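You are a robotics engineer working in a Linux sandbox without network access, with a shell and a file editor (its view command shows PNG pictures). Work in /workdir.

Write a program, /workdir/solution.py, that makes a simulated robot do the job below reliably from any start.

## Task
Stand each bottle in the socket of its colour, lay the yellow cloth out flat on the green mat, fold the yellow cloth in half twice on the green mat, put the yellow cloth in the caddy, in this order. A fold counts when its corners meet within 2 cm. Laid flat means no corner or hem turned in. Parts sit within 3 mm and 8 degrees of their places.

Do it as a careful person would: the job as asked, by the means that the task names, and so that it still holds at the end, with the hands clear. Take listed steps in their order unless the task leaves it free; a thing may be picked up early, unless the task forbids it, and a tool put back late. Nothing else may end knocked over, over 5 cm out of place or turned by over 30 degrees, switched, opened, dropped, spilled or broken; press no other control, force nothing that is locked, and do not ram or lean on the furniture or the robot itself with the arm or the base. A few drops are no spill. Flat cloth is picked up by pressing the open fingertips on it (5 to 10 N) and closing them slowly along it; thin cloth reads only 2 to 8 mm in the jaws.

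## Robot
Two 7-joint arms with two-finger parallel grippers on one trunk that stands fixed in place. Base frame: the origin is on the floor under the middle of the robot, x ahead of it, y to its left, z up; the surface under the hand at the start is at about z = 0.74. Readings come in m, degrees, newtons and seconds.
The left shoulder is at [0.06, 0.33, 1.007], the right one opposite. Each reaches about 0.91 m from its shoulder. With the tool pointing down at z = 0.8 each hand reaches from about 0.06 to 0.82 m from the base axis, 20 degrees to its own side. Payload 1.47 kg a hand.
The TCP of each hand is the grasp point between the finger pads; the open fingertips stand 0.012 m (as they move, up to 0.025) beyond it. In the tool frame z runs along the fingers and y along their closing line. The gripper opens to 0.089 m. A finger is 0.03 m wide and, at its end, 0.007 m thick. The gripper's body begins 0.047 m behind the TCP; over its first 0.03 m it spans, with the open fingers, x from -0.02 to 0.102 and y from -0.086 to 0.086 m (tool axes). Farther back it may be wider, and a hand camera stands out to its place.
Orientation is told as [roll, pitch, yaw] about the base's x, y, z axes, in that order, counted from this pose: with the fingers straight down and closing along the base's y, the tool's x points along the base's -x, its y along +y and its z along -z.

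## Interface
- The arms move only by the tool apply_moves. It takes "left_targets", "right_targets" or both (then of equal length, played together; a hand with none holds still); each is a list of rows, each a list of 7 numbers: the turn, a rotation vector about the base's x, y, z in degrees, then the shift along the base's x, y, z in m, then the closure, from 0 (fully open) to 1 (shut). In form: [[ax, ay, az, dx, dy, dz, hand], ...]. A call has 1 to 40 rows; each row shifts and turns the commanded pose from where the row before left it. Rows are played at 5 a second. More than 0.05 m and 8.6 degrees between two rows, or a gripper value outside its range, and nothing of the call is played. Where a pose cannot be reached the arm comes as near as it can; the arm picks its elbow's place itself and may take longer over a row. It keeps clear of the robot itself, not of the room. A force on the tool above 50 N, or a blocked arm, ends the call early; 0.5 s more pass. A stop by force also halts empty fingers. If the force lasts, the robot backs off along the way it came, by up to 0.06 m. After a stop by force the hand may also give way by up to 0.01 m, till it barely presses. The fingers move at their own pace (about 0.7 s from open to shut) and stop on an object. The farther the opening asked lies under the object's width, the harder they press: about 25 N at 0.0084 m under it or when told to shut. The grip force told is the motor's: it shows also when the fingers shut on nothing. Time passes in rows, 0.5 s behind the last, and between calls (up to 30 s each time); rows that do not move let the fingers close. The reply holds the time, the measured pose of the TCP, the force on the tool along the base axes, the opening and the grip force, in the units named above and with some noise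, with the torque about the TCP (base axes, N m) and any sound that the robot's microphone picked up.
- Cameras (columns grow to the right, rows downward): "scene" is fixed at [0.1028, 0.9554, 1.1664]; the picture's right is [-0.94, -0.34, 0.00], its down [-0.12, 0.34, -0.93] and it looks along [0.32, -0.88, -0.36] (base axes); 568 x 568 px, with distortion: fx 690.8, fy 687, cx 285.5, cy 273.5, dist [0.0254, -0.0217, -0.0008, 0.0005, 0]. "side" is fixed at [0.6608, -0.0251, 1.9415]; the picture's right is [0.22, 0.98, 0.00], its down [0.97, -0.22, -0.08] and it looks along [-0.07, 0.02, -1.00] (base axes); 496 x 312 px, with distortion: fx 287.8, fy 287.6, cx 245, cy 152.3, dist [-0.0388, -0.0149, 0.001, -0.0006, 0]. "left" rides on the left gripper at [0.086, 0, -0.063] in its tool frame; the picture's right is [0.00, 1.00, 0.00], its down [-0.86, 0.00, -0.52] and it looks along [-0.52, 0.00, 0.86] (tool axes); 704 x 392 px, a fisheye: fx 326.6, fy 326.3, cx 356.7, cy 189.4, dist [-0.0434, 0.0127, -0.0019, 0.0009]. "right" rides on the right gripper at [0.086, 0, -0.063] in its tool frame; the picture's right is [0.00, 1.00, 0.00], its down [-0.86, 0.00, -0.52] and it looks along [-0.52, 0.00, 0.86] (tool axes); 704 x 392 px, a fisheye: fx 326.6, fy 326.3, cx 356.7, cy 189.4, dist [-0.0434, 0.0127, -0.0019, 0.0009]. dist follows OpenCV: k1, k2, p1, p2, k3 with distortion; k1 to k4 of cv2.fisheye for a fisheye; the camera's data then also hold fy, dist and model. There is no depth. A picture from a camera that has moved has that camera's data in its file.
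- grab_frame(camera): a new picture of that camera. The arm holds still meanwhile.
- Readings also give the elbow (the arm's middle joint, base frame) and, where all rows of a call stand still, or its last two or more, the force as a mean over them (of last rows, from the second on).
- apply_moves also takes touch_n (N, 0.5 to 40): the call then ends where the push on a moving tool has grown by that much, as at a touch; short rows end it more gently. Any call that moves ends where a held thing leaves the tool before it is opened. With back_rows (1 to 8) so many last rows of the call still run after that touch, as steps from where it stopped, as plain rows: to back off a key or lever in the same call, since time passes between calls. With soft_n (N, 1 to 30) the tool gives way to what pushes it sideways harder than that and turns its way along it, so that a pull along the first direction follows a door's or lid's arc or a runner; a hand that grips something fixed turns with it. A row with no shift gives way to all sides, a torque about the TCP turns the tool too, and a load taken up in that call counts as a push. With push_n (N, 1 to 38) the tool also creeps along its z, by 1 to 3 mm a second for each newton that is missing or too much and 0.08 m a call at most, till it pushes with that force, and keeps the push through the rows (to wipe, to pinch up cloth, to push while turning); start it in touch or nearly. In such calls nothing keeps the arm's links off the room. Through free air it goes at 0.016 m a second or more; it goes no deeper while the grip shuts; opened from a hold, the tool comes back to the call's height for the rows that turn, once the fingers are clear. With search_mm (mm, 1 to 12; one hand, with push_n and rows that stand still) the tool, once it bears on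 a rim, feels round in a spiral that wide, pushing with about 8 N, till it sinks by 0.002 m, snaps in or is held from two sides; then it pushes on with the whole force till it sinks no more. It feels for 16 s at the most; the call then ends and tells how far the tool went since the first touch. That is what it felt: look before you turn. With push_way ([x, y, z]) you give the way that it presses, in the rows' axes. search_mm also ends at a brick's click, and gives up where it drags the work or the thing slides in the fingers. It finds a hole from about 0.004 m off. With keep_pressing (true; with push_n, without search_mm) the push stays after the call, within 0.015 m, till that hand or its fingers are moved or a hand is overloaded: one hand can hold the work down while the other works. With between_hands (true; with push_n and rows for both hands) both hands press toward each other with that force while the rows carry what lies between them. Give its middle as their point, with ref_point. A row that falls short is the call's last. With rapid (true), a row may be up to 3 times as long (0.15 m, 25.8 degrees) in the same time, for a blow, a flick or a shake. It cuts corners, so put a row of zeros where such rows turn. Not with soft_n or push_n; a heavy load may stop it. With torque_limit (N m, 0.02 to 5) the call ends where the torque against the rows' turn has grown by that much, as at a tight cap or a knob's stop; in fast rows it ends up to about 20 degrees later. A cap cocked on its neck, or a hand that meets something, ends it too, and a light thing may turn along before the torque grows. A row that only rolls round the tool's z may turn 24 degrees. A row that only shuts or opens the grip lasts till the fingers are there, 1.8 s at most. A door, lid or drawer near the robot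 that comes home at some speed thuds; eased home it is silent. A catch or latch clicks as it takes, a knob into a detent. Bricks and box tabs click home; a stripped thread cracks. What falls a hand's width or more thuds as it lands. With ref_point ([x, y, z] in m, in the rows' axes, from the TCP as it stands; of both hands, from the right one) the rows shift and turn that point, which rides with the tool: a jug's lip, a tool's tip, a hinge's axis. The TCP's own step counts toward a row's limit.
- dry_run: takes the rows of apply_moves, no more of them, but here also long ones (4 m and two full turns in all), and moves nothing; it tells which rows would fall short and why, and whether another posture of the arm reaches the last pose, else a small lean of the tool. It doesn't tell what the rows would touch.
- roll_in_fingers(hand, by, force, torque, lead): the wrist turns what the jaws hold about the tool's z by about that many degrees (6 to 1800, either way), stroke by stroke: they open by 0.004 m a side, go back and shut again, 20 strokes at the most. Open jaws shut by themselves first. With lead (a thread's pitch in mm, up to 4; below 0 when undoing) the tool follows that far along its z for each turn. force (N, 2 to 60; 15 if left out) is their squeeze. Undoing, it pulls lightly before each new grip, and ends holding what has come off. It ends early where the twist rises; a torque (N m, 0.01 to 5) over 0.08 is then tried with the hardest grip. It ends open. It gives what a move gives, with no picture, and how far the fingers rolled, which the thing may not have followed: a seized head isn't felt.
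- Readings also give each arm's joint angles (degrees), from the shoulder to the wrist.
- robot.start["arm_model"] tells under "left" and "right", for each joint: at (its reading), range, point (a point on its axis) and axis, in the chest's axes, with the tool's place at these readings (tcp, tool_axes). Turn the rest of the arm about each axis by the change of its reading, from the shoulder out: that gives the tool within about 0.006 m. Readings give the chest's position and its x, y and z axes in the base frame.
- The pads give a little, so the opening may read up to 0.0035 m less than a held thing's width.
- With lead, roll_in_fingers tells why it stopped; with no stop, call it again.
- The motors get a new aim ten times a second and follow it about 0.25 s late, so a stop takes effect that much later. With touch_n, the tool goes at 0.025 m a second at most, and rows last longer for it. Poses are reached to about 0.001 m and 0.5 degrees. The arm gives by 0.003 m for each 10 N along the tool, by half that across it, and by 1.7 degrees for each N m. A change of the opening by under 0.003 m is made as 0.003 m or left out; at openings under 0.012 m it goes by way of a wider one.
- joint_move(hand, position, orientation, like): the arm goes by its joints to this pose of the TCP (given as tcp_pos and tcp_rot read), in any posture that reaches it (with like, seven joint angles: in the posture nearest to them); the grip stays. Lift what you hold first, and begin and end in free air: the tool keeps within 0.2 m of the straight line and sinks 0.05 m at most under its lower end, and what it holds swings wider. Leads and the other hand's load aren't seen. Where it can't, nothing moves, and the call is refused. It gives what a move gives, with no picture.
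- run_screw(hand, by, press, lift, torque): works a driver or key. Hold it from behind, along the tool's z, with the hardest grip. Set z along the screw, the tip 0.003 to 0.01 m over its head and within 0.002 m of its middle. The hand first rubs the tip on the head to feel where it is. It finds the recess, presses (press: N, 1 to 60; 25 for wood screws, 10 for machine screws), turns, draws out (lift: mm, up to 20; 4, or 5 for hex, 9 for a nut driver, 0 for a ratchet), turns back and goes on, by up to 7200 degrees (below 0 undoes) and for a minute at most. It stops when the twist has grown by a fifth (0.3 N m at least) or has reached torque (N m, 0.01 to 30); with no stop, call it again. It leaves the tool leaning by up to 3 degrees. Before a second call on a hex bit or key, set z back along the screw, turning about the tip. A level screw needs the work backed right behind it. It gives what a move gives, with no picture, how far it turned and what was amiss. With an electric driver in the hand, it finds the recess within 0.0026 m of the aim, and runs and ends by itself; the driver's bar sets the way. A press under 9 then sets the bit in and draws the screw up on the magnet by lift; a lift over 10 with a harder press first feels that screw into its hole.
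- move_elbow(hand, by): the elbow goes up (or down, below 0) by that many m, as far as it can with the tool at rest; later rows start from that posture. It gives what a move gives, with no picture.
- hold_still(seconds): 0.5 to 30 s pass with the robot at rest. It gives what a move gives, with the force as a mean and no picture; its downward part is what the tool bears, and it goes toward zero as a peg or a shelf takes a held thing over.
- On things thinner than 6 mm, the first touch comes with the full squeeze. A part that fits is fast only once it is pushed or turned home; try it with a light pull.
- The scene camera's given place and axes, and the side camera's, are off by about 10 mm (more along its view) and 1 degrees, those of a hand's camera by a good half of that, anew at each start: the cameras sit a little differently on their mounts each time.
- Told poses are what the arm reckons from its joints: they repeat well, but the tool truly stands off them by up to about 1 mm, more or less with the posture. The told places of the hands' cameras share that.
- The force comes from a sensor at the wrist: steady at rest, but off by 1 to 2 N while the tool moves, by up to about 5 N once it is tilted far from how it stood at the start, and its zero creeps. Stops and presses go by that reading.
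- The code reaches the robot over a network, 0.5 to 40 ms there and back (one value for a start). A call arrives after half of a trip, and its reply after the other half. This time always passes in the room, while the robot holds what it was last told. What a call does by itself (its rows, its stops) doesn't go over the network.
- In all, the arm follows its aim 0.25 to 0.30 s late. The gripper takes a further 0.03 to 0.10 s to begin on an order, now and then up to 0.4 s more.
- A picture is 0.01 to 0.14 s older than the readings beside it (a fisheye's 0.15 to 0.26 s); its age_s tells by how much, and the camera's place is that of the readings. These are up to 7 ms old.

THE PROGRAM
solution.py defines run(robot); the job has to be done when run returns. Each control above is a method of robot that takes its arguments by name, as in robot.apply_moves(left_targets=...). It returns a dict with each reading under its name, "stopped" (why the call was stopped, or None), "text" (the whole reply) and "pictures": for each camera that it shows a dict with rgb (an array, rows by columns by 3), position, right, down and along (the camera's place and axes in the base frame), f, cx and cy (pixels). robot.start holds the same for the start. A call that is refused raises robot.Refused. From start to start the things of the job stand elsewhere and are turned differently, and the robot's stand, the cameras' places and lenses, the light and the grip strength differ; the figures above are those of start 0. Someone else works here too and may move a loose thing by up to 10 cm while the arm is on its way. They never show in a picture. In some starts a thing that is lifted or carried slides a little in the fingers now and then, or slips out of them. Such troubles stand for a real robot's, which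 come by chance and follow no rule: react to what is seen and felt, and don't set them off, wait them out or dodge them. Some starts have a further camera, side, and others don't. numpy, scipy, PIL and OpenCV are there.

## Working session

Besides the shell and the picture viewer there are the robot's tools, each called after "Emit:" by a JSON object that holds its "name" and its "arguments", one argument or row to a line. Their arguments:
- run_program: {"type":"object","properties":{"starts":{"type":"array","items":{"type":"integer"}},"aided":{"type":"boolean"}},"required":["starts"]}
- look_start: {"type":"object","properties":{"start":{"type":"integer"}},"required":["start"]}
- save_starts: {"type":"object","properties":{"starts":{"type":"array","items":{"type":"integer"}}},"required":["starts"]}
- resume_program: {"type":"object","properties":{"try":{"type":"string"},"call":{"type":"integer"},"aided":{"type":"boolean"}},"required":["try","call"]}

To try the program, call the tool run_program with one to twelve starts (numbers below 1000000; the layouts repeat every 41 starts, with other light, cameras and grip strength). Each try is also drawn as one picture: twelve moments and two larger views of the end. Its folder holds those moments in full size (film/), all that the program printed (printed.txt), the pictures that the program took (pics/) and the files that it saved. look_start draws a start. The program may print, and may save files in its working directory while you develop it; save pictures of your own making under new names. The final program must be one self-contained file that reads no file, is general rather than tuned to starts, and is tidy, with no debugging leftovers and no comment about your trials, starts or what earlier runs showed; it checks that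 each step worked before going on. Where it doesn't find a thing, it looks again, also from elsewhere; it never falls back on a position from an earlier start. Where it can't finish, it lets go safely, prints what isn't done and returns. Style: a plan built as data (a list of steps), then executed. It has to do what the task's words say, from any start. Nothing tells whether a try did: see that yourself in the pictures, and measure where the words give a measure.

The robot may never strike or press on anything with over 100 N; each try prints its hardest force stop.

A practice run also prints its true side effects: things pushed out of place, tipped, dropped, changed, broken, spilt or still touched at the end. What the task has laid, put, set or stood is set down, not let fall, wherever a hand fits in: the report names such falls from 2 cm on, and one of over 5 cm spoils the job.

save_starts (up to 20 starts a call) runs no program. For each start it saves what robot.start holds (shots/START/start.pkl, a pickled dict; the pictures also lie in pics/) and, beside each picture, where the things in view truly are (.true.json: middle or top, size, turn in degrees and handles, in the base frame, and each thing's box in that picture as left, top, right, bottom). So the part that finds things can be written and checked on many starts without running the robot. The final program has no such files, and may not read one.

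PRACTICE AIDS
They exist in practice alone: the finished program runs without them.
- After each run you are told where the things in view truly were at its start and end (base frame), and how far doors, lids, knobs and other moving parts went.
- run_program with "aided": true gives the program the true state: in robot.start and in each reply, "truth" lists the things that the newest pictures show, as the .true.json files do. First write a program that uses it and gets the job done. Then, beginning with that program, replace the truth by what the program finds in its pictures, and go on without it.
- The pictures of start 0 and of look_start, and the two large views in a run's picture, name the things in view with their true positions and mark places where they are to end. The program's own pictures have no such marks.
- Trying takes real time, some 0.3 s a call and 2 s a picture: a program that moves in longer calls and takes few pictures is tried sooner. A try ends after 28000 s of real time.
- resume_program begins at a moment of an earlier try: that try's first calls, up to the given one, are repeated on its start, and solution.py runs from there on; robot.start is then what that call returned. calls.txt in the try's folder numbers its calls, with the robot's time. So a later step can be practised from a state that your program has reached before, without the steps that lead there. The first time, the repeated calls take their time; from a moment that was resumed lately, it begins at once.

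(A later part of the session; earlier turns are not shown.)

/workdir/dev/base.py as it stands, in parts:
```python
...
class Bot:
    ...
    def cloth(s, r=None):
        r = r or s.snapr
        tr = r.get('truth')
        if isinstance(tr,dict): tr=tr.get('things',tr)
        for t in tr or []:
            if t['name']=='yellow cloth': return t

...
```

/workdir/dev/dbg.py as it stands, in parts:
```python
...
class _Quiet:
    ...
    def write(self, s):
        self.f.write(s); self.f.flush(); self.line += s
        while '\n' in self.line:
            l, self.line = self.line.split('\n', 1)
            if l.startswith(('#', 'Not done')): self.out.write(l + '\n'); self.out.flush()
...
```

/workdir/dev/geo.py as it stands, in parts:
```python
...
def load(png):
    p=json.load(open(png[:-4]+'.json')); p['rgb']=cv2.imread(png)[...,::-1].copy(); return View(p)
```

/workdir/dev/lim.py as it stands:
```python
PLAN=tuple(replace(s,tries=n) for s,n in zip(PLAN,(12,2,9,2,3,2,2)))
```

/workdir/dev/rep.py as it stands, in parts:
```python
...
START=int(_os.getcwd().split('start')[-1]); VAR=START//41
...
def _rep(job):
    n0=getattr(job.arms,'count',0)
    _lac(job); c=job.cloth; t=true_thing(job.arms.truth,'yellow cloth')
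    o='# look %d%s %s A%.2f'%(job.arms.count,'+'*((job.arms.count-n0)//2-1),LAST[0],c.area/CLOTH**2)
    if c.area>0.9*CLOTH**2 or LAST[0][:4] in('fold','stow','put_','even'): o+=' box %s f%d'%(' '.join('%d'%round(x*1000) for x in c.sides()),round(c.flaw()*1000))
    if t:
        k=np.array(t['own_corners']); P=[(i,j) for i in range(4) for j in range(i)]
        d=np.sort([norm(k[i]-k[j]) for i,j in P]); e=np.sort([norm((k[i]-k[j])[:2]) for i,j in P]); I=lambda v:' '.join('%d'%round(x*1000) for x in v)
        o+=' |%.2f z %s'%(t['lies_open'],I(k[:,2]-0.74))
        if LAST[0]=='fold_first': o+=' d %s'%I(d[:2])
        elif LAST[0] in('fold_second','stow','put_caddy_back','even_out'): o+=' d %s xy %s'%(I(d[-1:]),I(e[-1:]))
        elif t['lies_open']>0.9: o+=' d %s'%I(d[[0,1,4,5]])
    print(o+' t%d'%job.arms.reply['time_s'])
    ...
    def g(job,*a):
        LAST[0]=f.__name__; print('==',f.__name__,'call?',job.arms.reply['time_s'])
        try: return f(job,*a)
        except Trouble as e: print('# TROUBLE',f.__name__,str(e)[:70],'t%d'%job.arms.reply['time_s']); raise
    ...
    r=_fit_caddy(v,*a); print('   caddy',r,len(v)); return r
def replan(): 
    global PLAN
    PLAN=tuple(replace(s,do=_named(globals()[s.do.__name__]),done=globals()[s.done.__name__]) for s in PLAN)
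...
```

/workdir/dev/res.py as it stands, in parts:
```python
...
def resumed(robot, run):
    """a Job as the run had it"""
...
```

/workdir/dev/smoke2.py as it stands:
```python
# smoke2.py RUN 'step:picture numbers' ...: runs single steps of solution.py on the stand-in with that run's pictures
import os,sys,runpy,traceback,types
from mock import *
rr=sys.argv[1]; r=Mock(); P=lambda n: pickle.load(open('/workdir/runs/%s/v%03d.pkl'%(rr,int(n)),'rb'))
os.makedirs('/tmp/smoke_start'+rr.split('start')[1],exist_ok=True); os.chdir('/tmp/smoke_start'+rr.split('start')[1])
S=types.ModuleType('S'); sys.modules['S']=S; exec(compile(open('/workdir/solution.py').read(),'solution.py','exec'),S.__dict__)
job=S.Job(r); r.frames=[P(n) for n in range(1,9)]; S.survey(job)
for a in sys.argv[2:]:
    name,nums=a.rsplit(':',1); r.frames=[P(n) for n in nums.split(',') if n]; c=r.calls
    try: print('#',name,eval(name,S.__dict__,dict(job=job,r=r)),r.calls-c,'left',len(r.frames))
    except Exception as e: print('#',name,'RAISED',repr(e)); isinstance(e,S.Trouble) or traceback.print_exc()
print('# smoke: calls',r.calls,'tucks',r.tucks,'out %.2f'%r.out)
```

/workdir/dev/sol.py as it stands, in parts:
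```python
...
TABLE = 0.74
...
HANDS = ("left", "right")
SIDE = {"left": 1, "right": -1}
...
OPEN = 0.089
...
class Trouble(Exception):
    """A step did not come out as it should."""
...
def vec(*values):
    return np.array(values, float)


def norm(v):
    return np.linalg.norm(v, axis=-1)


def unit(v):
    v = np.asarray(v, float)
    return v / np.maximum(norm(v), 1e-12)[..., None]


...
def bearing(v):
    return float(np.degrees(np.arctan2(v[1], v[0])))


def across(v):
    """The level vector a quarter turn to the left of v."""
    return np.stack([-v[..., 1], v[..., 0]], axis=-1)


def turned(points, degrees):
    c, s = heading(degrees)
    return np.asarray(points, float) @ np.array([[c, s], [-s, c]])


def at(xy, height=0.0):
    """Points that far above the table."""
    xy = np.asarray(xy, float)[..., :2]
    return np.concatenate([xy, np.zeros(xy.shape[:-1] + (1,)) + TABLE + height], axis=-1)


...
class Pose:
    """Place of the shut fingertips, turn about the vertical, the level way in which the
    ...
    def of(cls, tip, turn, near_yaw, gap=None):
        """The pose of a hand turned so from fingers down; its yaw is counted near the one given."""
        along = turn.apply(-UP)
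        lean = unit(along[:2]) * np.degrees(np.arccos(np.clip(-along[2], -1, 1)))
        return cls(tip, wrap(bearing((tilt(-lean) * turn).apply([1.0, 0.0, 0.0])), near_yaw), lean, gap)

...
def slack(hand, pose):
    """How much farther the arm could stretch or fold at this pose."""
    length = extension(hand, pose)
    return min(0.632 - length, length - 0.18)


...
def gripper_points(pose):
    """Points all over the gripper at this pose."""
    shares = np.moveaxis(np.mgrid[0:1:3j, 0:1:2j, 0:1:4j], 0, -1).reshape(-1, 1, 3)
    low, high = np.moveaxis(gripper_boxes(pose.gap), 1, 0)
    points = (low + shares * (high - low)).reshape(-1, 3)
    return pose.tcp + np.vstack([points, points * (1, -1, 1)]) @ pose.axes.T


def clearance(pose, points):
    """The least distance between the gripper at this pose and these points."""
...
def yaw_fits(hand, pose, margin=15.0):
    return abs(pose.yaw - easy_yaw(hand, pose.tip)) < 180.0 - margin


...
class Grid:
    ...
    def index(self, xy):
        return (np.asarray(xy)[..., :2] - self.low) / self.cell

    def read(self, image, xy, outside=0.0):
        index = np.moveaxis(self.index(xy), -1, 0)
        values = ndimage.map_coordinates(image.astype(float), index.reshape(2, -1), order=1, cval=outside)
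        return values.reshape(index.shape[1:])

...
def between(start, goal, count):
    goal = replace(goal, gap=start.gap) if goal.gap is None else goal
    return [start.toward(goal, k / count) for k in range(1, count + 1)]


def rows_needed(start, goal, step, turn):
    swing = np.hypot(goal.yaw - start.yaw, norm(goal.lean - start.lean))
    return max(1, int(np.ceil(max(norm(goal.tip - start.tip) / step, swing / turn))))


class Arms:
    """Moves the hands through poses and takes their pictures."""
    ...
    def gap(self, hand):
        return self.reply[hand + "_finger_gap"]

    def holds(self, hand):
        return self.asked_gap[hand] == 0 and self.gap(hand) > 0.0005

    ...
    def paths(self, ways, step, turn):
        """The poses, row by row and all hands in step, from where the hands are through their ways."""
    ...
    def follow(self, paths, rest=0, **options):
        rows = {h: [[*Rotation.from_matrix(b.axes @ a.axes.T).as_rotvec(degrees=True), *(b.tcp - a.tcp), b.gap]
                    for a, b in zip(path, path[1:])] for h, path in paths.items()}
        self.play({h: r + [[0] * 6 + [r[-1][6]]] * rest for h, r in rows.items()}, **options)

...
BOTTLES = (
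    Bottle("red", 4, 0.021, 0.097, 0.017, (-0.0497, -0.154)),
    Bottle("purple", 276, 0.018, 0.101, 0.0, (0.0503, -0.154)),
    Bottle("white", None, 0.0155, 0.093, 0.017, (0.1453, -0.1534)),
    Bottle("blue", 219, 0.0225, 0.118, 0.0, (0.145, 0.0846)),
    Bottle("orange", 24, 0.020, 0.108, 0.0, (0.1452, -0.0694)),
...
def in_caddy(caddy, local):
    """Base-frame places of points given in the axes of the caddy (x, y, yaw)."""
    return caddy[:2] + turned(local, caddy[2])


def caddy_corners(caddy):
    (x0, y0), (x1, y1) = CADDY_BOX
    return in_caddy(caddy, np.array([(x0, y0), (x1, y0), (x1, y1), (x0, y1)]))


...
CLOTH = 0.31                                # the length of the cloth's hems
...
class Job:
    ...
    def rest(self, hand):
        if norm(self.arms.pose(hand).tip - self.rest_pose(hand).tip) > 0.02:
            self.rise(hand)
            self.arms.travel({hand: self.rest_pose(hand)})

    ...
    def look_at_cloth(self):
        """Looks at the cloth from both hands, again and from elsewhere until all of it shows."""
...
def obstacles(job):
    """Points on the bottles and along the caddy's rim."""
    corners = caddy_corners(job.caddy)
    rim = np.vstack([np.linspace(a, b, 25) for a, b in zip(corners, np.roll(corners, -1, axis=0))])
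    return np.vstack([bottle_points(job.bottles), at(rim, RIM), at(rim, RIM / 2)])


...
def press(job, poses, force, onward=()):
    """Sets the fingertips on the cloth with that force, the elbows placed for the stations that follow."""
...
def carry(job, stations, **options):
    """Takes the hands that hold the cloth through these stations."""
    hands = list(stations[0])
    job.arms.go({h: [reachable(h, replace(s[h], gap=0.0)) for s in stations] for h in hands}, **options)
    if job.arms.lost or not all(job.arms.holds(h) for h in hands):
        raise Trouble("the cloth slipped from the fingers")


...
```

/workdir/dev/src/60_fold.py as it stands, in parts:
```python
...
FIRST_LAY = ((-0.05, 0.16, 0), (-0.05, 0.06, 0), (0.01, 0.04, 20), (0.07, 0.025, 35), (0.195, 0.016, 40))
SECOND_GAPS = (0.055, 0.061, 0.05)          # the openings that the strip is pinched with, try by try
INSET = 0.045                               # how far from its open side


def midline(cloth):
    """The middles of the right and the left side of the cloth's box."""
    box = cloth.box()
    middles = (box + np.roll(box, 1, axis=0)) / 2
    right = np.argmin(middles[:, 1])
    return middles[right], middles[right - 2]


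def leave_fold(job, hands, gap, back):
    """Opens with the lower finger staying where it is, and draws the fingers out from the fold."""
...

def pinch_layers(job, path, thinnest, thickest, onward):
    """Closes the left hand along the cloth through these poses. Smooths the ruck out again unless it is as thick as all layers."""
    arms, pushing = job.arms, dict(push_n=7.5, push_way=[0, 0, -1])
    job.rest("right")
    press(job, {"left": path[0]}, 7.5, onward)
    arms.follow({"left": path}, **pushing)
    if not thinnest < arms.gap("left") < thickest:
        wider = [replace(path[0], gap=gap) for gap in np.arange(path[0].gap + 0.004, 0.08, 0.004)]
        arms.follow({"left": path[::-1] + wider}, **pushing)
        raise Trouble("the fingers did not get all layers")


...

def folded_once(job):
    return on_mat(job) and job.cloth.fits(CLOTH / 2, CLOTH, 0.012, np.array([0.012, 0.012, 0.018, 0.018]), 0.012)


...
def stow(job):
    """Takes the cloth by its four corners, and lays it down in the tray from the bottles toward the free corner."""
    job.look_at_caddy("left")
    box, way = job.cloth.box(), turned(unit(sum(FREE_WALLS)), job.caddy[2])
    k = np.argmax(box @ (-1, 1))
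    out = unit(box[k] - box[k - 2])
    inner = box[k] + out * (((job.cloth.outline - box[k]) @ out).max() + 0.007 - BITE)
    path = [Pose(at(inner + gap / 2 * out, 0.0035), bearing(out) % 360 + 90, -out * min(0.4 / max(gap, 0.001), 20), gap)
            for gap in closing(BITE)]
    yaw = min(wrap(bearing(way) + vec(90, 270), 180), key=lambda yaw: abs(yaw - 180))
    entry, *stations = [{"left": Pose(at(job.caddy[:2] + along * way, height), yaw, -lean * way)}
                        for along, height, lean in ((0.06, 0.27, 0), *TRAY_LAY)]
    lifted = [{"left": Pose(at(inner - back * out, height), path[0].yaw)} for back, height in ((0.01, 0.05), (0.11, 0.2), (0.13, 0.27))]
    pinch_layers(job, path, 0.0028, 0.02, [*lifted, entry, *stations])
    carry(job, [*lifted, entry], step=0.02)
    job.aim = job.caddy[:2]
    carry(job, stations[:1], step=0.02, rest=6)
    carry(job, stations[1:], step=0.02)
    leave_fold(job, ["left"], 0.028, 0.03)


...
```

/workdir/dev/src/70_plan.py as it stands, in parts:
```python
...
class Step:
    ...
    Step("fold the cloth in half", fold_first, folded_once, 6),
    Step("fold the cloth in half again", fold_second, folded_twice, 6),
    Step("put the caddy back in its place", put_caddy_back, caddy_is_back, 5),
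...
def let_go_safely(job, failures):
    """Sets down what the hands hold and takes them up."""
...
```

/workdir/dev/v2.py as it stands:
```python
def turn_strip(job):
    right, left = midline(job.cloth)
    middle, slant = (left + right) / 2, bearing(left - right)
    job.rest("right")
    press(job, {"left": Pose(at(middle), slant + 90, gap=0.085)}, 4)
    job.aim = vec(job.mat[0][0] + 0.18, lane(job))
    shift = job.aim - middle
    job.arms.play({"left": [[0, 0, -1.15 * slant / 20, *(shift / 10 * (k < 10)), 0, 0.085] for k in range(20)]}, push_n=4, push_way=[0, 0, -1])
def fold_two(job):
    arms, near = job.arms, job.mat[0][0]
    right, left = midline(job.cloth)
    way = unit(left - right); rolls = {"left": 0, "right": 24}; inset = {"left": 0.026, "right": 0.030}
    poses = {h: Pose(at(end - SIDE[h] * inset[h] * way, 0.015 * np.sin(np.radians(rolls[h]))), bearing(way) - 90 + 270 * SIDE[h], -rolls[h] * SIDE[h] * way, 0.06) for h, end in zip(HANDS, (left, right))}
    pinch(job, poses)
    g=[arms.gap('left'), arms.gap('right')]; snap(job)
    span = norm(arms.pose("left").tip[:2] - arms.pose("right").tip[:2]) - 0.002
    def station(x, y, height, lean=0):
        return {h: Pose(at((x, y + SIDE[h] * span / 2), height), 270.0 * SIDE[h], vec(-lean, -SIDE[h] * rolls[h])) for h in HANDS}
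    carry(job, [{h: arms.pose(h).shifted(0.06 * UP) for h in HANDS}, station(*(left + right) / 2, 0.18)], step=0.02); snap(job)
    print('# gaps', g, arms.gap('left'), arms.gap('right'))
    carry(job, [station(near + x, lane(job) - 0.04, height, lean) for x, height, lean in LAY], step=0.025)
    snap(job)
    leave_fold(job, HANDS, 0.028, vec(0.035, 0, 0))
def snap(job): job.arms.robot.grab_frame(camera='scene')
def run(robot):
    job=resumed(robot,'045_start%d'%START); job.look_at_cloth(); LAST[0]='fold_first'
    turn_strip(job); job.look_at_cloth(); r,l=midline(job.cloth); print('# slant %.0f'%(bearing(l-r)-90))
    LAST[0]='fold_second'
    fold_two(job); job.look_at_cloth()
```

```bash
cd /workdir/runs; grep -h ' n1[1-9] ' 081_start83/log.txt 082_start44/log.txt | grep -o 'n1[0-9] t[0-9.]*\|F\[[^]]*\] g[0-9.]*' | paste - - | head -40; grep -n 'pinched\|gaps' 06[7-9]*/printed.txt 07[0-2]*/printed.txt
```

```text
n13 t156.4	F[0.1, -0.5, -0.3] g88.7
n11 t169.4	F[-0.7, -1.6, 6.8] g12.0
n17 t173.4	F[-1.2, -0.5, 4.2] g79.5
n15 t180.1	F[0.1, -0.4, -0.1] g14.0
F[0.9, 0.2, -0.4] g14.0	n13 t183.6
F[0.2, -0.4, -0.3] g88.7	n13 t194.7
F[-0.7, 0.0, 11.1] g11.5	n17 t200.4
F[-0.3, 0.3, 3.2] g76.7	n15 t206.0
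F[0.0, -0.5, 0.0] g14.5	F[0.5, -0.4, -0.1] g13.5
n13 t211.3	F[0.0, -0.3, -0.3] g88.7
n12 t226.2	F[-0.1, -0.1, -0.6] g4.0
n15 t234.3	F[0.2, 0.1, -0.5] g4.0
n17 t242.7	F[0.0, -0.3, -0.1] g14.0
F[0.4, -0.8, 0.0] g13.5	n12 t151.5
F[0.0, 0.1, 0.1] g88.8	n11 t163.1
F[-0.1, -0.8, 7.5] g11.8	n17 t167.3
F[-1.3, 0.1, 4.2] g79.5	n14 t172.6
F[0.0, 0.2, -0.2] g13.7	F[-0.3, -0.4, 0.6] g14.1
n12 t176.1	F[-0.1, 0.0, 0.5] g88.8
n13 t185.7	F[0.2, -1.4, 6.7] g11.5
n17 t189.9	F[-1.0, 0.4, 3.9] g77.7
n14 t195.1	F[0.1, -0.3, -0.4] g14.1
F[-0.5, -0.4, 0.5] g13.7	n12 t198.7
F[0.1, 0.1, 0.2] g88.8	n12 t210.9
F[0.1, 0.0, -0.5] g4.1	n15 t219.2
F[-0.2, 0.0, -0.9] g3.7	n17 t227.2
F[-0.2, -0.1, -0.2] g14.8	F[-0.3, -0.7, 0.6] g13.7
n14 t231.1	F[0.2, -0.2, 0.4] g88.8
n16 t234.9	F[-0.2, 0.1, -0.1] g88.4
n12 t238.0	F[-0.3, 0.0, -0.4] g88.4
n12 t242.4	F[-0.1, 0.3, 0.2] g50.0
n15 t260.7	F[0.0, -0.2, -0.5] g3.7
n19 t264.9	F[-0.1, -1.0, 2.4] g3.7
067_start83/printed.txt:5:# gaps 0.0107 0.0045
068_start83/printed.txt:5:# gaps [0.0]
070_start83/printed.txt:3:# gaps 0.008 0.006
071_start83/printed.txt:3:# gaps 0.0035 0.004
072_start83/printed.txt:3:# gaps 0.0025 0.0053
```

```bash
cd /workdir/runs; grep -h 'fold_first A' 04[0-9]*/printed.txt 05*/printed.txt 064*/printed.txt | sed 's/# look [0-9+]* fold_first //' | head -60; grep -h 'A1.0\|A0.99' 064*/printed.txt | head -12
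```

```text
A0.52 box 155 157 312 319 f9 |0.51 z 3 1 1 1 d 8 32 t211
A0.52 box 156 159 313 319 f5 |0.51 z 1 9 6 1 d 5 32 t172
A0.53 box 158 159 313 321 f6 |0.53 z 4 12 8 1 d 4 9 t146
A0.53 box 155 160 314 320 f11 |0.50 z 6 1 1 3 d 11 27 t145
A0.52 box 156 159 317 318 f8 |0.52 z 2 1 1 3 d 11 30 t192
A0.53 box 157 159 316 321 f3 |0.50 z 3 3 1 1 d 8 8 t196
A0.53 box 157 159 313 320 f5 |0.52 z 7 17 9 1 d 7 12 t200
A0.53 box 156 160 317 319 f8 |0.53 z 16 9 9 10 d 2 9 t204
A0.53 box 157 159 314 321 f4 |0.53 z 8 9 9 1 d 6 12 t142
A0.53 box 156 159 317 317 f6 |0.53 z 8 1 1 6 d 9 10 t210
A0.53 box 157 159 315 323 f5 |0.51 z 11 11 2 4 d 9 11 t176
A0.53 box 158 159 314 320 f6 |0.50 z 8 8 9 1 d 5 8 t145
A0.53 box 157 160 319 319 f7 |0.53 z 1 1 5 22 d 6 25 t259
A0.52 box 157 158 313 319 f12 |0.50 z 6 1 11 3 d 11 17 t241
A0.53 box 158 159 317 319 f8 |0.53 z 6 3 1 8 d 5 8 t203
A0.53 box 157 162 309 321 f8 |0.51 z 8 9 9 1 d 4 8 t174
A0.53 box 159 159 311 319 f6 |0.51 z 8 9 9 1 d 5 8 t174
A0.53 box 157 158 315 321 f5 |0.52 z 9 9 9 2 d 5 11 t168
A0.52 box 155 159 313 319 f9 |0.52 z 18 9 1 1 d 9 18 t594
A0.53 box 157 159 317 317 f3 |0.52 z 11 3 1 1 d 5 11 t514
A0.53 box 158 159 318 318 f7 |0.53 z 11 7 10 21 d 11 17 t469
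A0.53 box 155 159 314 327 f15 |0.52 z 11 12 1 6 d 17 25 t456
A0.50 box 140 163 311 319 f10 |0.48 z 1 16 17 10 d 19 19 t563
A0.53 box 158 158 314 322 f7 |0.52 z 6 9 9 1 d 5 10 t365
A0.53 box 158 160 315 320 f4 |0.53 z 3 5 1 1 d 9 9 t428
A0.53 box 158 159 314 320 f7 |0.51 z 2 1 1 3 d 2 7 t388
A0.53 box 157 160 316 318 f5 |0.52 z 7 1 1 7 d 6 6 t460
A0.54 box 159 159 317 323 f4 |0.53 z 1 7 7 1 d 5 8 t495
A0.52 box 156 158 317 317 f6 |0.53 z 15 6 1 1 d 7 14 t602
A0.53 box 158 158 315 317 f13 |0.53 z 1 24 19 12 d 13 28 t613
A0.53 box 159 159 316 317 f4 |0.52 z 1 3 9 1 d 8 9 t535
A0.53 box 157 158 317 318 f7 |0.52 z 1 1 2 3 d 2 3 t498
A0.53 box 156 159 317 319 f8 |0.53 z 10 12 15 12 d 2 5 t492
A0.53 box 157 158 318 322 f6 |0.51 z 6 8 9 1 d 4 9 t389
A0.52 box 158 158 313 319 f7 |0.50 z 7 1 1 8 d 9 11 t486
A0.53 box 157 159 315 321 f3 |0.51 z 7 4 5 3 d 6 9 t376
A0.53 box 157 159 314 319 f7 |0.52 z 11 8 4 8 d 7 8 t367
A0.53 box 158 159 315 321 f4 |0.53 z 2 5 1 1 d 5 8 t389
A0.53 box 158 158 314 320 f4 |0.51 z 3 7 1 1 d 4 11 t692
# look 34 spread(3?,0) A1.01 box 309 311 312 319 f25 |0.96 z 11 21 7 1 d 282 288 400 432 t436
# look 36 draw_back A1.03 box 308 315 315 318 f26 |0.97 z 11 21 5 1 d 283 293 409 436 t454
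# look 38 iron A1.04 box 310 315 315 317 f19 |0.99 z 4 22 6 1 d 295 296 418 446 t499
# look 40 iron A1.04 box 309 311 316 319 f5 |0.99 z 4 16 5 1 d 307 308 437 446 t525
# look 42 spread(0,3) A1.03 box 310 312 314 320 f15 |0.97 z 20 17 5 1 d 298 299 420 437 t565
# look 44 draw_back A1.04 box 314 315 317 317 f13 |1.00 z 19 19 4 1 d 300 304 423 442 t579
# look 36 spread(3,0) A1.01 box 305 310 313 317 f12 |0.97 z 18 1 2 14 d 281 289 416 417 t437
# look 38 draw_back A1.03 box 311 313 313 317 f13 |0.98 z 17 1 2 14 d 287 293 420 424 t451
# look 40 iron A1.04 box 313 313 314 316 f7 |1.00 z 13 1 2 17 d 304 308 433 440 t491
# look 54 spread(3,0) A1.01 box 309 310 311 314 f14 |0.97 z 14 4 1 13 d 284 288 407 430 t747
# look 56 draw_back A1.03 box 312 312 312 317 f14 |0.99 z 13 5 1 13 d 291 291 413 435 t763
# look 32 spread(0,1) A1.01 box 307 309 315 318 f19 |0.98 z 13 15 1 1 d 292 295 418 439 t399
```

```bash
cd /workdir/runs; python3 - <<'E'
import pickle,numpy as np,glob
for r in ('081_start83','082_start44'):
    for n in (2,4,6):
        d=pickle.load(open('%s/v%03d.pkl'%(r,n),'rb')); t=d['truth']; t=t.get('things',t) if isinstance(t,dict) else t
        c=[x for x in t if x['name']=='yellow cloth'][0]; k=np.array(c['own_corners']); print(r,n,k.round(4).tolist(),k.mean(0).round(4))
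E
grep -h 'n1[1-3] .*g1[12]\.\|n10 .*g[79]\.' 081_start83/log.txt 082_start44/log.txt | cut -c1-110; python3 -c "import mujoco" 2>&1 | tail -1
```

```text
081_start83 2 [[0.347, 0.153, 0.748], [0.352, 0.465, 0.748], [0.35, 0.469, 0.749], [0.348, 0.157, 0.741]] [0.3492 0.311  0.7465]
081_start83 4 [[0.345, 0.155, 0.749], [0.354, 0.465, 0.748], [0.353, 0.471, 0.749], [0.346, 0.158, 0.741]] [0.3495 0.3122 0.7468]
081_start83 6 [[0.346, 0.155, 0.748], [0.354, 0.464, 0.747], [0.356, 0.473, 0.749], [0.348, 0.158, 0.741]] [0.351  0.3125 0.7463]
082_start44 2 [[0.302, 0.15, 0.748], [0.303, 0.463, 0.749], [0.302, 0.469, 0.749], [0.301, 0.16, 0.741]] [0.302  0.3105 0.7468]
082_start44 4 [[0.298, 0.154, 0.748], [0.304, 0.462, 0.748], [0.304, 0.469, 0.749], [0.299, 0.16, 0.741]] [0.3012 0.3112 0.7465]
082_start44 6 [[0.298, 0.156, 0.748], [0.306, 0.463, 0.748], [0.307, 0.471, 0.749], [0.3, 0.161, 0.741]] [0.3028 0.3127 0.7465]
   . n11 t169.4 r17 l[0.3926, 0.3112, 0.7421] y180 l[0.0, -0.0] F[-0.7, -1.6, 6.8] g12.0 b[0.23 1.3 ] p[0.22 1
   . n13 t194.7 r20 l[0.3937, 0.3119, 0.7421] y179 l[0.0, -0.0] F[-0.7, 0.0, 11.1] g11.5 b[0.36 1.31] p[0.35 1
   . n10 t223.2 r22 l[0.3944, 0.3131, 0.7433] y179 l[0.0, -0.0] F[-0.2, 1.3, 8.8] g9.2 b[0.39 1.31] p[0.39 1.3
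   . n11 t163.1 r13 l[0.3468, 0.3117, 0.7422] y180 l[1.0, -0.0] F[-0.1, -0.8, 7.5] g11.8 b[0.26 1.31] p[0.26 1
   . n13 t185.7 r14 l[0.3469, 0.3115, 0.7422] y180 l[0.0, -0.0] F[0.2, -1.4, 6.7] g11.5 b[0.26 1.31] p[0.26 1.
   . n10 t207.9 r14 l[0.3472, 0.3136, 0.7441] y179 l[1.0, 0.0] F[-0.6, 0.1, 9.9] g7.0 b[0.26 1.31] p[0.26 1.31
```

```bash
cd /workdir/runs; tail -22 067_start83/solution.py | cut -c1-220; cat 067_start83/printed.txt 070_start83/printed.txt | cut -c1-160; cat ../dev/src/20_caddy.py | sed -n 1,60p
```

```text
    start=Pose(at(mid),bearing(left-right)+90,gap=OPEN)
    end=Pose(at((job.mat[0][0]+0.18,job.mat[1][1]-0.24)),90.0,gap=OPEN)
    press(job,{hand:start},4,[{hand:end}])
    arms.follow({hand:[start]+between(start,end,20)},push_n=4,push_way=[0,0,-1]); job.aim=end.tip[:2]
def fold2(job,yaws,rolls,inset=(0.025,0.021),gap=0.056):
    arms,near=job.arms,job.mat[0][0]; right,left=midline(job.cloth); way=unit(left-right); turn=bearing(way)-90
    spots={'left':left-inset[0]*way,'right':right+inset[1]*way}
    span=norm(spots['left']-spots['right'])-0.002; y=job.mat[1][1]-0.24
    def pair(x,y,h,lean=0): return {k:Pose.of(at((x,y+SIDE[k]*span/2),h),Rotation.from_euler('zxy',(yaws[k],-SIDE[k]*rolls[k],lean),degrees=True),yaws[k],0.0) for k in HANDS}
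    poses={h:Pose(at(spots[h]-SIDE[h]*way*min(rolls[h]/15,1)*0.008,0.015*np.sin(np.radians(rolls[h]))),yaws[h]+turn,-SIDE[h]*rolls[h]*way,gap) for h in HANDS}
    span=norm((poses['left'].tip-poses['right'].tip)[:2])-0.002
    st=[pair(near+x,y,h,l) for x,h,l in FIRST_LAY[:-1]+((0.25,0.02,40),)]
    print('# clear %.3f'%clearance(poses['left'],gripper_points(poses['right'])))
    pinch(job,poses,st); snap(job,'shut'); print('# gaps',arms.gap('left'),arms.gap('right'))
    carry(job,[pair(*(left+right)/2,0.17)],step=0.025); snap(job,'hang')
    carry(job,st[:2],step=0.025); snap(job,'dip')
    carry(job,st[2:],step=0.025); snap(job,'laid'); job.aim=vec(near+0.17,y)
    leave_fold(job,HANDS,0.028,0.035)
def run(robot):
    job=resumed(robot,'045_start%d'%START); job.look_at_cloth(); LAST[0]='fold_first'
    swing(job); job.look_at_cloth(); LAST[0]='fold_second'
    fold2(job,{'left':270,'right':-270},{'left':14,'right':14}); job.look_at_cloth()
# look 2 start A0.53 |0.50 z 8 8 9 1 t152
# look 4 fold_first A0.53 box 156 160 314 320 f8 |0.51 z 8 9 9 1 d 4 8 t176
# clear 0.029
#  shut g10.7 -138,-39,1 103,82,0 111,86,1 -134,-37,-6 D278
# gaps 0.0107 0.0045
#  hang g10.0 -10,31,-141 8,6,-135 9,-6,-165 -8,-11,-165 D48
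#  dip g10.5 -14,29,-142 -9,22,-132 29,-42,-173 25,-51,-171 D93
#  laid g10.5 -139,31,-16 -121,38,-18 -171,-46,-19 -170,-51,-17 D101
# look 6 fold_second A0.27 box 149 150 159 187 f23 |0.27 z 4 2 1 3 d 102 xy 102 t220
# look 2 start A0.53 |0.51 z 8 9 9 1 t181
# clear 0.010
# gaps 0.008 0.006
#  hang g3.5 -12,34,-138 2,27,-138 2,29,-146 -8,25,-146 D16
#  dip g3.5 -13,31,-138 0,21,-141 0,23,-147 -9,20,-148 D17
#  laid g3.5 -138,26,-3 -134,24,-14 -143,23,-15 -144,20,-9 D13
# look 4 fold_second A0.27 box 154 160 163 167 f5 |0.27 z 13 2 1 7 d 13 xy 11 t221


# ---------------------------------------------------------------- seeing the caddy and the bottles

FLOOR = 0.004                               # the caddy's floor, above the table
RIM = 0.031                                 # the top of the sockets and of the tray's wall
TRAY = vec(0.105, 0.116)                    # half the tray's inside; the caddy's axes start at its middle
CADDY_BOX = (vec(-0.109, -0.192), vec(0.181, 0.120))


@dataclass(frozen=True)
class Bottle:
    name: str
    hue: float
    radius: float
    height: float                           # of its cap's top
    nozzle: float
    socket: tuple                           # in the caddy's axes

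    @property
    def shoulder(self):
        return self.height - 0.0225

    @property
    def top(self):
        return self.height + self.nozzle

    @property
    def profile(self):
        """Circles (height, radius) that make up its shape."""
        return np.array([*((z, self.radius) for z in np.linspace(0.001, self.shoulder, 16)),
                         (self.shoulder + 0.0055, 0.87 * self.radius),
                         *((self.height - z, 0.011) for z in (0.0115, 0.008, 0.004, 0.0))])


BOTTLES = (
    Bottle("red", 4, 0.021, 0.097, 0.017, (-0.0497, -0.154)),
    Bottle("purple", 276, 0.018, 0.101, 0.0, (0.0503, -0.154)),
    Bottle("white", None, 0.0155, 0.093, 0.017, (0.1453, -0.1534)),
    Bottle("blue", 219, 0.0225, 0.118, 0.0, (0.145, 0.0846)),
    Bottle("orange", 24, 0.020, 0.108, 0.0, (0.1452, -0.0694)),
    Bottle("green", 132, 0.0155, 0.093, 0.017, (0.1452, 0.0086)),
)
SOCKET_PLAY, SOCKET_WALL = 0.0017, 0.0033


def in_caddy(caddy, local):
    """Base-frame places of points given in the axes of the caddy (x, y, yaw)."""
    return caddy[:2] + turned(local, caddy[2])


def caddy_corners(caddy):
    (x0, y0), (x1, y1) = CADDY_BOX
    return in_caddy(caddy, np.array([(x0, y0), (x1, y0), (x1, y1), (x0, y1)]))


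def circles(base, axis, profile, count=40):
    """Points on circles round an axis, and their outward directions."""
    first = unit(np.cross(axis, vec(0.3, 1, 0.01)))
    around = heading(np.arange(count) * 360.0 / count) @ np.array([first, np.cross(axis, first)])
```

```bash
cd /workdir/dev; python3 - <<'E'
s=open('src/60_fold.py').read()
s=s.replace('''SECOND_GAPS = (0.055, 0.061, 0.05)          # the openings that the strip is pinched with, try by try
INSET = 0.045                               # how far from its open side
''','''SECOND_PINCHES = ((0.05, 0.0), (0.048, 0.004), (0.048, -0.004))     # the opening and the shift along the strip, try by try
''')
a=s.index('def pinch_layers'); b=s.index('def folded_once')
s=s[:a]+'''def turn_strip(job):
    """Presses the open hand on the folded strip and turns it lengthwise, with its open side to the left."""
    box = job.cloth.box()
    along = max(box - np.roll(box, 1, axis=0), key=norm)
    swing = 1.35 * ((bearing(along) + 45) % 180 - 45)
    job.aim = vec(job.mat[0][0] + 0.17, job.mat[1][1] - 0.225)
    start, end = Pose(at(box.mean(axis=0)), 180 + swing / 2, gap=OPEN), Pose(at(job.aim), 180 - swing / 2, gap=OPEN)
    job.rest("right")
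    press(job, {"left": start}, 4, [{"left": end}])
    job.arms.follow({"left": [start, *between(start, end, rows_needed(start, end, 0.006, 4.5))]}, push_n=4, push_way=[0, 0, -1])


def closing(gap):
    return (*np.arange(gap, 0.011, -0.004), 0.0)


def pinch_layers(job, paths, thinnest, thickest, onward):
    """Closes the hands along the cloth. Smooths the ruck out again unless the left hand's is as thick as all layers."""
    arms, pushing = job.arms, dict(push_n=7.5, push_way=[0, 0, -1])
    press(job, {h: path[0] for h, path in paths.items()}, 7.5, onward)
    arms.follow(paths, **pushing)
    if not (thinnest < arms.gap("left") < thickest and all(arms.holds(h) for h in paths)):
        arms.follow({h: path[::-1] + [replace(path[0], gap=path[0].gap + 0.004 * k) for k in range(1, 6)]
                     for h, path in paths.items()}, **pushing)
        raise Trouble("the fingers did not get all layers")


def strip_grips(job):
    """The hands' poses at both ends of the strip's short midline and how far each leans outward, or None."""
    (right, left), (gap, shift) = midline(job.cloth), SECOND_PINCHES[job.pinches % len(SECOND_PINCHES)]
    way, points = unit(left - right), obstacles(job)
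    spots = {"left": left - 0.027 * way + shift * across(way), "right": right + 0.022 * way + shift * across(way)}
    for lean in range(8, 27, 2):
        rolls = {"left": 4, "right": lean}
        poses = {h: Pose(at(spots[h], 0.015 * np.sin(np.radians(rolls[h]))), bearing(way) - 90 + 270 * SIDE[h],
                         -SIDE[h] * rolls[h] * way, gap) for h in HANDS}
        if (all(slack(h, p) > 0.002 and yaw_fits(h, p) and clearance(p, points) > 0.004 for h, p in poses.items())
                and clearance(poses["left"], gripper_points(poses["right"])) > 0.009):
            return poses, rolls
    return None


def lies_lengthwise(job):
    right, left = midline(job.cloth)
    return folded_once(job) and norm(left - right) < 0.75 * CLOTH and abs(bearing(left - right) - 90) < 30 and bool(strip_grips(job))


def fold_second(job):
    """Lifts the strip by both ends of its short midline and pulls the two halves onto the mat together."""
    (poses, rolls), near = strip_grips(job), job.mat[0][0]
    (x, y), span = (poses["left"].tip + poses["right"].tip)[:2] / 2, norm((poses["left"].tip - poses["right"].tip)[:2]) - 0.002
    stations = [{h: Pose.of(at((near + ahead, y + SIDE[h] * span / 2), height + poses[h].tip[2] - TABLE),
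                            Rotation.from_euler("zxy", (270 * SIDE[h], -SIDE[h] * rolls[h], lean), degrees=True), 270 * SIDE[h])
                 for h in HANDS} for ahead, height, lean in ((x - near, 0.17, 0), *FIRST_LAY)]
    job.pinches += 1
    pinch_layers(job, {h: [replace(p, gap=gap) for gap in closing(p.gap)] for h, p in poses.items()}, 0.0048, 0.0095, stations)
    job.aim = vec(near + 0.12, y)
    carry(job, stations, step=0.025)
    leave_fold(job, HANDS, 0.028, 0.035)


'''+s[b:]
s=s.replace('''    pinch_layers(job, path, 0.0028,''','''    job.rest("right")
    pinch_layers(job, {"left": path}, 0.0028,''')
open('src/60_fold.py','w').write(s)
s=open('src/70_plan.py').read()
s=s.replace('''    Step("fold the cloth in half again"''','''    Step("turn the folded strip", turn_strip, lies_lengthwise, 10),
    Step("fold the cloth in half again"''')
open('src/70_plan.py','w').write(s)
s=open('rep.py').read()
s=s.replace("LAST[0][:4] in('fold','stow','put_','even')","LAST[0][:4] in('fold','stow','put_','turn')").replace("if LAST[0]=='fold_first': o+=' d %s'%I(d[:2])","if LAST[0] in('fold_first','turn_strip') or (LAST[0]=='fold_second' and c.area>0.45*CLOTH**2): o+=' d %s xy %s'%(I(d[:2]),I(e[:2]))")
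s=s.replace("def replan(): ",'''_follow=Arms.follow
def _fol(self,paths,rest=0,**o):
    _follow(self,paths,rest,**o)
    if 'push_n' in o and all(p[-1].gap==0 for p in paths.values()): print('# pinched',*['%.1f'%(1000*self.gap(h)) for h in paths],'from %.0f'%(1000*paths['left'][0].gap))
Arms.follow=_fol
def replan(): ''')
open('rep.py','w').write(s)
E
echo "PLAN=tuple(replace(s,tries=n) for s,n in zip(PLAN,(12,2,9,2,4,4,2,2)))" > lim.py
cat > x1.py <<'E'
def run(robot):
    job=resumed(robot,'045_start%d'%START); job.look_at_cloth()
    for _ in range(5):
        f=fold_second if lies_lengthwise(job) else turn_strip; LAST[0]=f.__name__
        try: f(job)
        except Trouble as e: print('# ',e); let_go_safely(job,(Trouble,))
        job.look_at_cloth(); r,l=midline(job.cloth); print('# ',r,l,bearing(l-r))
        if not folded_once(job): break
E
./mk.sh dev/rep.py dev/res.py dev/snap.py dev/x1.py; python3 smoke2.py 067_start83 'job.look_at_cloth():1,2' 2>&1 | tail -3;  python3 smoke2.py 055_start115 'job.look_at_cloth():33,34' 'turn_strip(job):' 'lies_lengthwise(job):' 'setattr(job,"cloth",Cloth([View(pickle.load(open("/workdir/runs/070_start83/v00%d.pkl"%n,"rb"))["picture"],np.zeros(6)) for n in (1,2) for pickle in [_pickle]],job.mat)):' 'midline(job.cloth),lies_lengthwise(job),strip_grips(job):' 'fold_second(job):' 2>&1 | tail -8 | cut -c1-400
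```

```text
    rr=sys.argv[1]; r=Mock(); P=lambda n: pickle.load(open('/workdir/runs/%s/v%03d.pkl'%(rr,int(n)),'rb'))
                                                      ~~~~^^^^^^^^^^^^^^^^^^^^^^^^^^^^^^^^^^^^^^^^^^^^^^^
FileNotFoundError: [Errno 2] No such file or directory: '/workdir/runs/067_start83/v007.pkl'
    try: print('#',name,eval(name,S.__dict__,dict(job=job,r=r)),r.calls-c,'left',len(r.frames))
                        ~~~~^^^^^^^^^^^^^^^^^^^^^^^^^^^^^^^^^^^
  File "<string>", line 1, in <module>
  File "solution.py", line 1513, in fold_second
    (poses, rolls), near = strip_grips(job), job.mat[0][0]
    ^^^^^^^^^^^^^^
TypeError: cannot unpack non-iterable NoneType object
# smoke: calls 16 tucks 4 out 0.44
```

```bash
cd /workdir/dev; cat > y1.py <<'E'
import sol as S, numpy as np, types
from sol import *
for n in (0.24,0.29,0.34):
  for left in (0.40,0.45,0.5):
    out=[]
    for cyaw in (0,93,180,270):
      job=types.SimpleNamespace(pinches=0); cad=vec(n+0.2,0,cyaw); cad[1]+=left-0.41-caddy_corners(cad)[:,1].max(); cad[0]+=n+0.03-caddy_corners(cad)[:,0].min()
      job.caddy=cad; job.bottles={b:in_caddy(cad,b.socket) for b in BOTTLES}; r=[]
      for t in (-20,0,20):
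        c=vec(n+0.17,left-0.225); box=c+turned(np.array([(-1,-.5),(1,-.5),(1,.5),(-1,.5)])*0.158,t)
        job.cloth=types.SimpleNamespace(box=lambda box=box:box); g=strip_grips(job); r.append(g and g[1]['right'])
      out.append(r)
    print(n,left,out)
E
python3 y1.py
```

```text
0.24 0.4 [[10, 10, 10], [10, 10, 10], [10, 10, 10], [10, 10, 10]]
0.24 0.45 [[None, 10, 10], [None, 10, 10], [None, 10, 10], [None, 10, 10]]
0.24 0.5 [[None, 10, 10], [None, 10, 10], [None, 10, 10], [None, 10, 10]]
0.29 0.4 [[10, 10, 10], [10, 10, 10], [10, 10, 10], [10, 10, 10]]
0.29 0.45 [[10, 10, 10], [10, 10, 10], [10, 10, 10], [10, 10, 10]]
0.29 0.5 [[None, 10, 10], [None, 10, 10], [None, 10, 10], [None, 10, 10]]
0.34 0.4 [[10, 10, 10], [10, 10, 10], [10, 10, 10], [10, 10, 10]]
0.34 0.45 [[10, 10, 10], [10, 10, 10], [10, 10, 10], [10, 10, 10]]
0.34 0.5 [[10, 10, 10], [10, 10, 10], [10, 10, 10], [10, 10, 10]]
```

Emit:
{"name": "resume_program", "arguments": {
  "try": "runs/045_start83",
  "call": 75,
  "aided": true
}}

```text
start 83: the program ran to its end; ended at 223 s after 35 calls; force stops 0; side effects: none; picture: runs/083_start83/film.png
truly, at the start (base frame, m): bike wash bottle middle [0.368, -0.117, 0.803], turned -110.0 degrees; wet lube bottle middle [0.36, -0.039, 0.799], turned -97.0 degrees; chain cleaner bottle middle [0.37, 0.035, 0.798], turned -84.0 degrees; dry lube bottle middle [0.472, 0.037, 0.799], turned -70.0 degrees; frame polish bottle middle [0.465, -0.035, 0.794], turned -70.0 degrees; tyre sealant bottle middle [0.474, -0.115, 0.801], turned -70.0 degrees; yellow cloth middle [0.503, 0.299, 0.76], its own corners [[0.525, 0.154, 0.741], [0.514, 0.3, 0.741], [0.388, 0.401, 0.741], [0.598, 0.312, 0.741]], 30% lying open; green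 mat top [0.56, 0.125, 0.74], turned -90.0 degrees; caddy top [0.425, -0.041, 0.744], turned -90.0 degrees; folded red jersey middle [0.455, -0.375, 0.771], turned -89.0 degrees; care caddy middle [0.46, -0.075, 0.755], turned -90.0 degrees; folded red jersey middle [0.465, -0.37, 0.75], turned -91.0 degrees
truly, at the end (base frame, m): bike wash bottle middle [0.368, -0.117, 0.803], turned -110.0 degrees; wet lube bottle middle [0.36, -0.039, 0.799], turned -97.0 degrees; chain cleaner bottle middle [0.37, 0.035, 0.798], turned -84.0 degrees; dry lube bottle middle [0.472, 0.037, 0.799], turned -70.0 degrees; frame polish bottle middle [0.465, -0.035, 0.794], turned -70.0 degrees; tyre sealant bottle middle [0.474, -0.115, 0.801], turned -70.0 degrees; yellow cloth middle [0.419, 0.284, 0.743], its own corners [[0.346, 0.359, 0.753], [0.351, 0.358, 0.742], [0.342, 0.356, 0.741], [0.34, 0.353, 0.747]], 26% lying open; green mat top [0.56, 0.125, 0.74], turned -90.0 degrees; caddy top [0.425, -0.041, 0.744], turned -90.0 degrees; care caddy middle [0.46, -0.075, 0.755], turned -90.0 degrees; new bearing middle [0.588, 0.613, 0.762], turned -90.0 degrees
# look 2 start A0.53 |0.50 z 8 8 9 1 t153
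# look 4 turn_strip A0.53 box 157 157 316 322 f5 |0.51 z 8 8 9 1 d 4 9 xy 4 5 t179
#  [0.4637 0.2043] [0.477  0.3607] 85.14024093962077
# pinched 8.0 5.5 from 50
# look 6 fold_second A0.27 box 156 159 161 168 f6 |0.26 z 13 2 1 7 d 13 xy 12 t222
#  [0.4245 0.2018] [0.422  0.3606] 90.91787968335268
```

Emit:
{"name": "resume_program", "arguments": {
  "try": "runs/045_start44",
  "call": 68,
  "aided": true
}}

```text
start 44: the program ran to its end; ended at 215 s after 34 calls; force stops 0; side effects: none; picture: runs/084_start44/film.png
truly, at the start (base frame, m): bike wash bottle middle [0.318, -0.117, 0.803], turned -110.0 degrees; wet lube bottle middle [0.31, -0.039, 0.799], turned -97.0 degrees; chain cleaner bottle middle [0.32, 0.035, 0.798], turned -84.0 degrees; dry lube bottle middle [0.422, 0.037, 0.799], turned -70.0 degrees; frame polish bottle middle [0.415, -0.035, 0.794], turned -70.0 degrees; tyre sealant bottle middle [0.424, -0.115, 0.801], turned -70.0 degrees; yellow cloth middle [0.466, 0.319, 0.761], its own corners [[0.502, 0.196, 0.743], [0.498, 0.315, 0.741], [0.348, 0.428, 0.741], [0.551, 0.316, 0.746]], 30% lying open; green mat top [0.51, 0.125, 0.74], turned -90.0 degrees; caddy top [0.375, -0.041, 0.744], turned -90.0 degrees; folded red jersey middle [0.405, -0.375, 0.771], turned -89.0 degrees; folded red jersey middle [0.415, -0.371, 0.75], turned -91.0 degrees; care caddy middle [0.41, -0.075, 0.755], turned -90.0 degrees
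truly, at the end (base frame, m): bike wash bottle middle [0.318, -0.117, 0.803], turned -110.0 degrees; wet lube bottle middle [0.31, -0.039, 0.799], turned -97.0 degrees; chain cleaner bottle middle [0.32, 0.035, 0.798], turned -84.0 degrees; dry lube bottle middle [0.422, 0.037, 0.799], turned -70.0 degrees; frame polish bottle middle [0.415, -0.035, 0.794], turned -70.0 degrees; tyre sealant bottle middle [0.424, -0.115, 0.801], turned -70.0 degrees; yellow cloth middle [0.359, 0.268, 0.745], its own corners [[0.304, 0.362, 0.745], [0.307, 0.356, 0.743], [0.242, 0.284, 0.741], [0.246, 0.279, 0.758]], 31% lying open; green mat top [0.51, 0.125, 0.74], turned -90.0 degrees; caddy top [0.375, -0.041, 0.744], turned -90.0 degrees; care caddy middle [0.41, -0.075, 0.755], turned -90.0 degrees; new bearing middle [0.538, 0.613, 0.762], turned -90.0 degrees
# look 2 start A0.53 |0.53 z 8 9 9 1 t147
# look 4 turn_strip A0.53 box 157 158 317 321 f5 |0.51 z 9 9 9 2 d 5 11 xy 5 9 t174
#  [0.4259 0.2024] [0.4246 0.3598] 90.47163941406978
# pinched 5.6 2.2 from 50
# look 6 fold_second A0.31 box 146 177 190 230 f66 |0.31 z 5 3 1 18 d 102 xy 101 t215
#  [0.3611 0.1941] [0.3529 0.3595] 92.86729067414602
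```

```bash
cd /workdir/runs; grep -A9 '== \|n10 ' 084_start44/log.txt | tail -14 | sed 's/b\[[^]]*\] p\[[^]]*\]//g' | cut -c1-220; ls 084_start44/film 084_start44/pics; tail -12 084_start44/calls.txt | cut -c1-150
```

```text
   . n10 t198.4 r44 l[0.4271, 0.3322, 0.7432] y270 l[1.0, -4.0] F[-1.0, 0.5, 8.6] g5.6  r[0.4283, 0.2262, 0.7442] y-269 l[0.0, 10.0] F[0.9, 0.7, 7.2] g2.2  
# pinched 5.6 2.2 from 50
   . n34 t207.2 r50 l[0.4386, 0.3322, 0.7535] y271 l[-40.0, -4.0] F[-0.1, -0.2, -0.2] g2.2  r[0.438, 0.223, 0.752] y-274 l[-34.0, 20.0] F[0.1, 1.0, -0.6] g1.9  
   . n2 t208.2 r4 l[0.4278, 0.3324, 0.7627] y272 l[-40.0, -5.0] F[-0.2, 0.2, -0.3] g28.5  r[0.427, 0.2229, 0.7604] y-274 l[-34.0, 20.0] F[0.3, 0.8, -1.1] g28.1  
   . n5 t209.8 r5 l[0.4628, 0.3361, 0.8425] y272 l[-40.0, -5.0] F[0.1, 0.0, -0.7] g28.5  r[0.456, 0.2043, 0.839] y-274 l[-33.0, 20.0] F[0.2, 0.7, -1.1] g28.1  
   . n3 t211.2 r2 l[0.4628, 0.3362, 0.9406] y272 l[-40.0, -5.0] F[0.0, -0.4, -0.2] g28.5  r[0.4554, 0.205, 0.9414] y-274 l[-31.0, 24.0] F[-0.1, 0.7, -0.3] g28.1  
   . n17 t215.2 r5 l[0.3552, 0.4493, 1.0597] y180 l[22.0, 0.0] F[0.0, 0.2, -0.2] g14.8  r[0.3556, 0.1088, 1.0595] y-180 l[22.0, -0.0] F[-0.4, -0.6, 0.4] g12.9  
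# look 6 fold_second A0.31 box 146 177 190 230 f66 |0.31 z 5 3 1 18 d 102 xy 101 t215
#  [0.3611 0.1941] [0.3529 0.3595] 92.86729067414602
084_start44/film:
00_143s.png
01_151s.png
02_151s.png
03_164s.png
04_173s.png
05_173s.png
06_182s.png
07_182s.png
08_198s.png
09_210s.png
10_210s.png
11_215s.png

084_start44/pics:
088_right.json
088_right.png
090_left.json
090_left.png
091_right.json
091_right.png
107_left.json
107_left.png
108_right.json
108_right.png
127_left.json
127_left.png
128_right.json
128_right.png
91 186.8 s joint_move
92 188.4 s apply_moves
93 189.6 s apply_moves
94 190.8 s apply_moves
95 198.4 s apply_moves
96 207.2 s apply_moves
97 208.2 s apply_moves
98 209.8 s apply_moves
99 211.2 s apply_moves
100 215.2 s apply_moves
101 215.3 s grab_frame
102 215.3 s grab_frame
```

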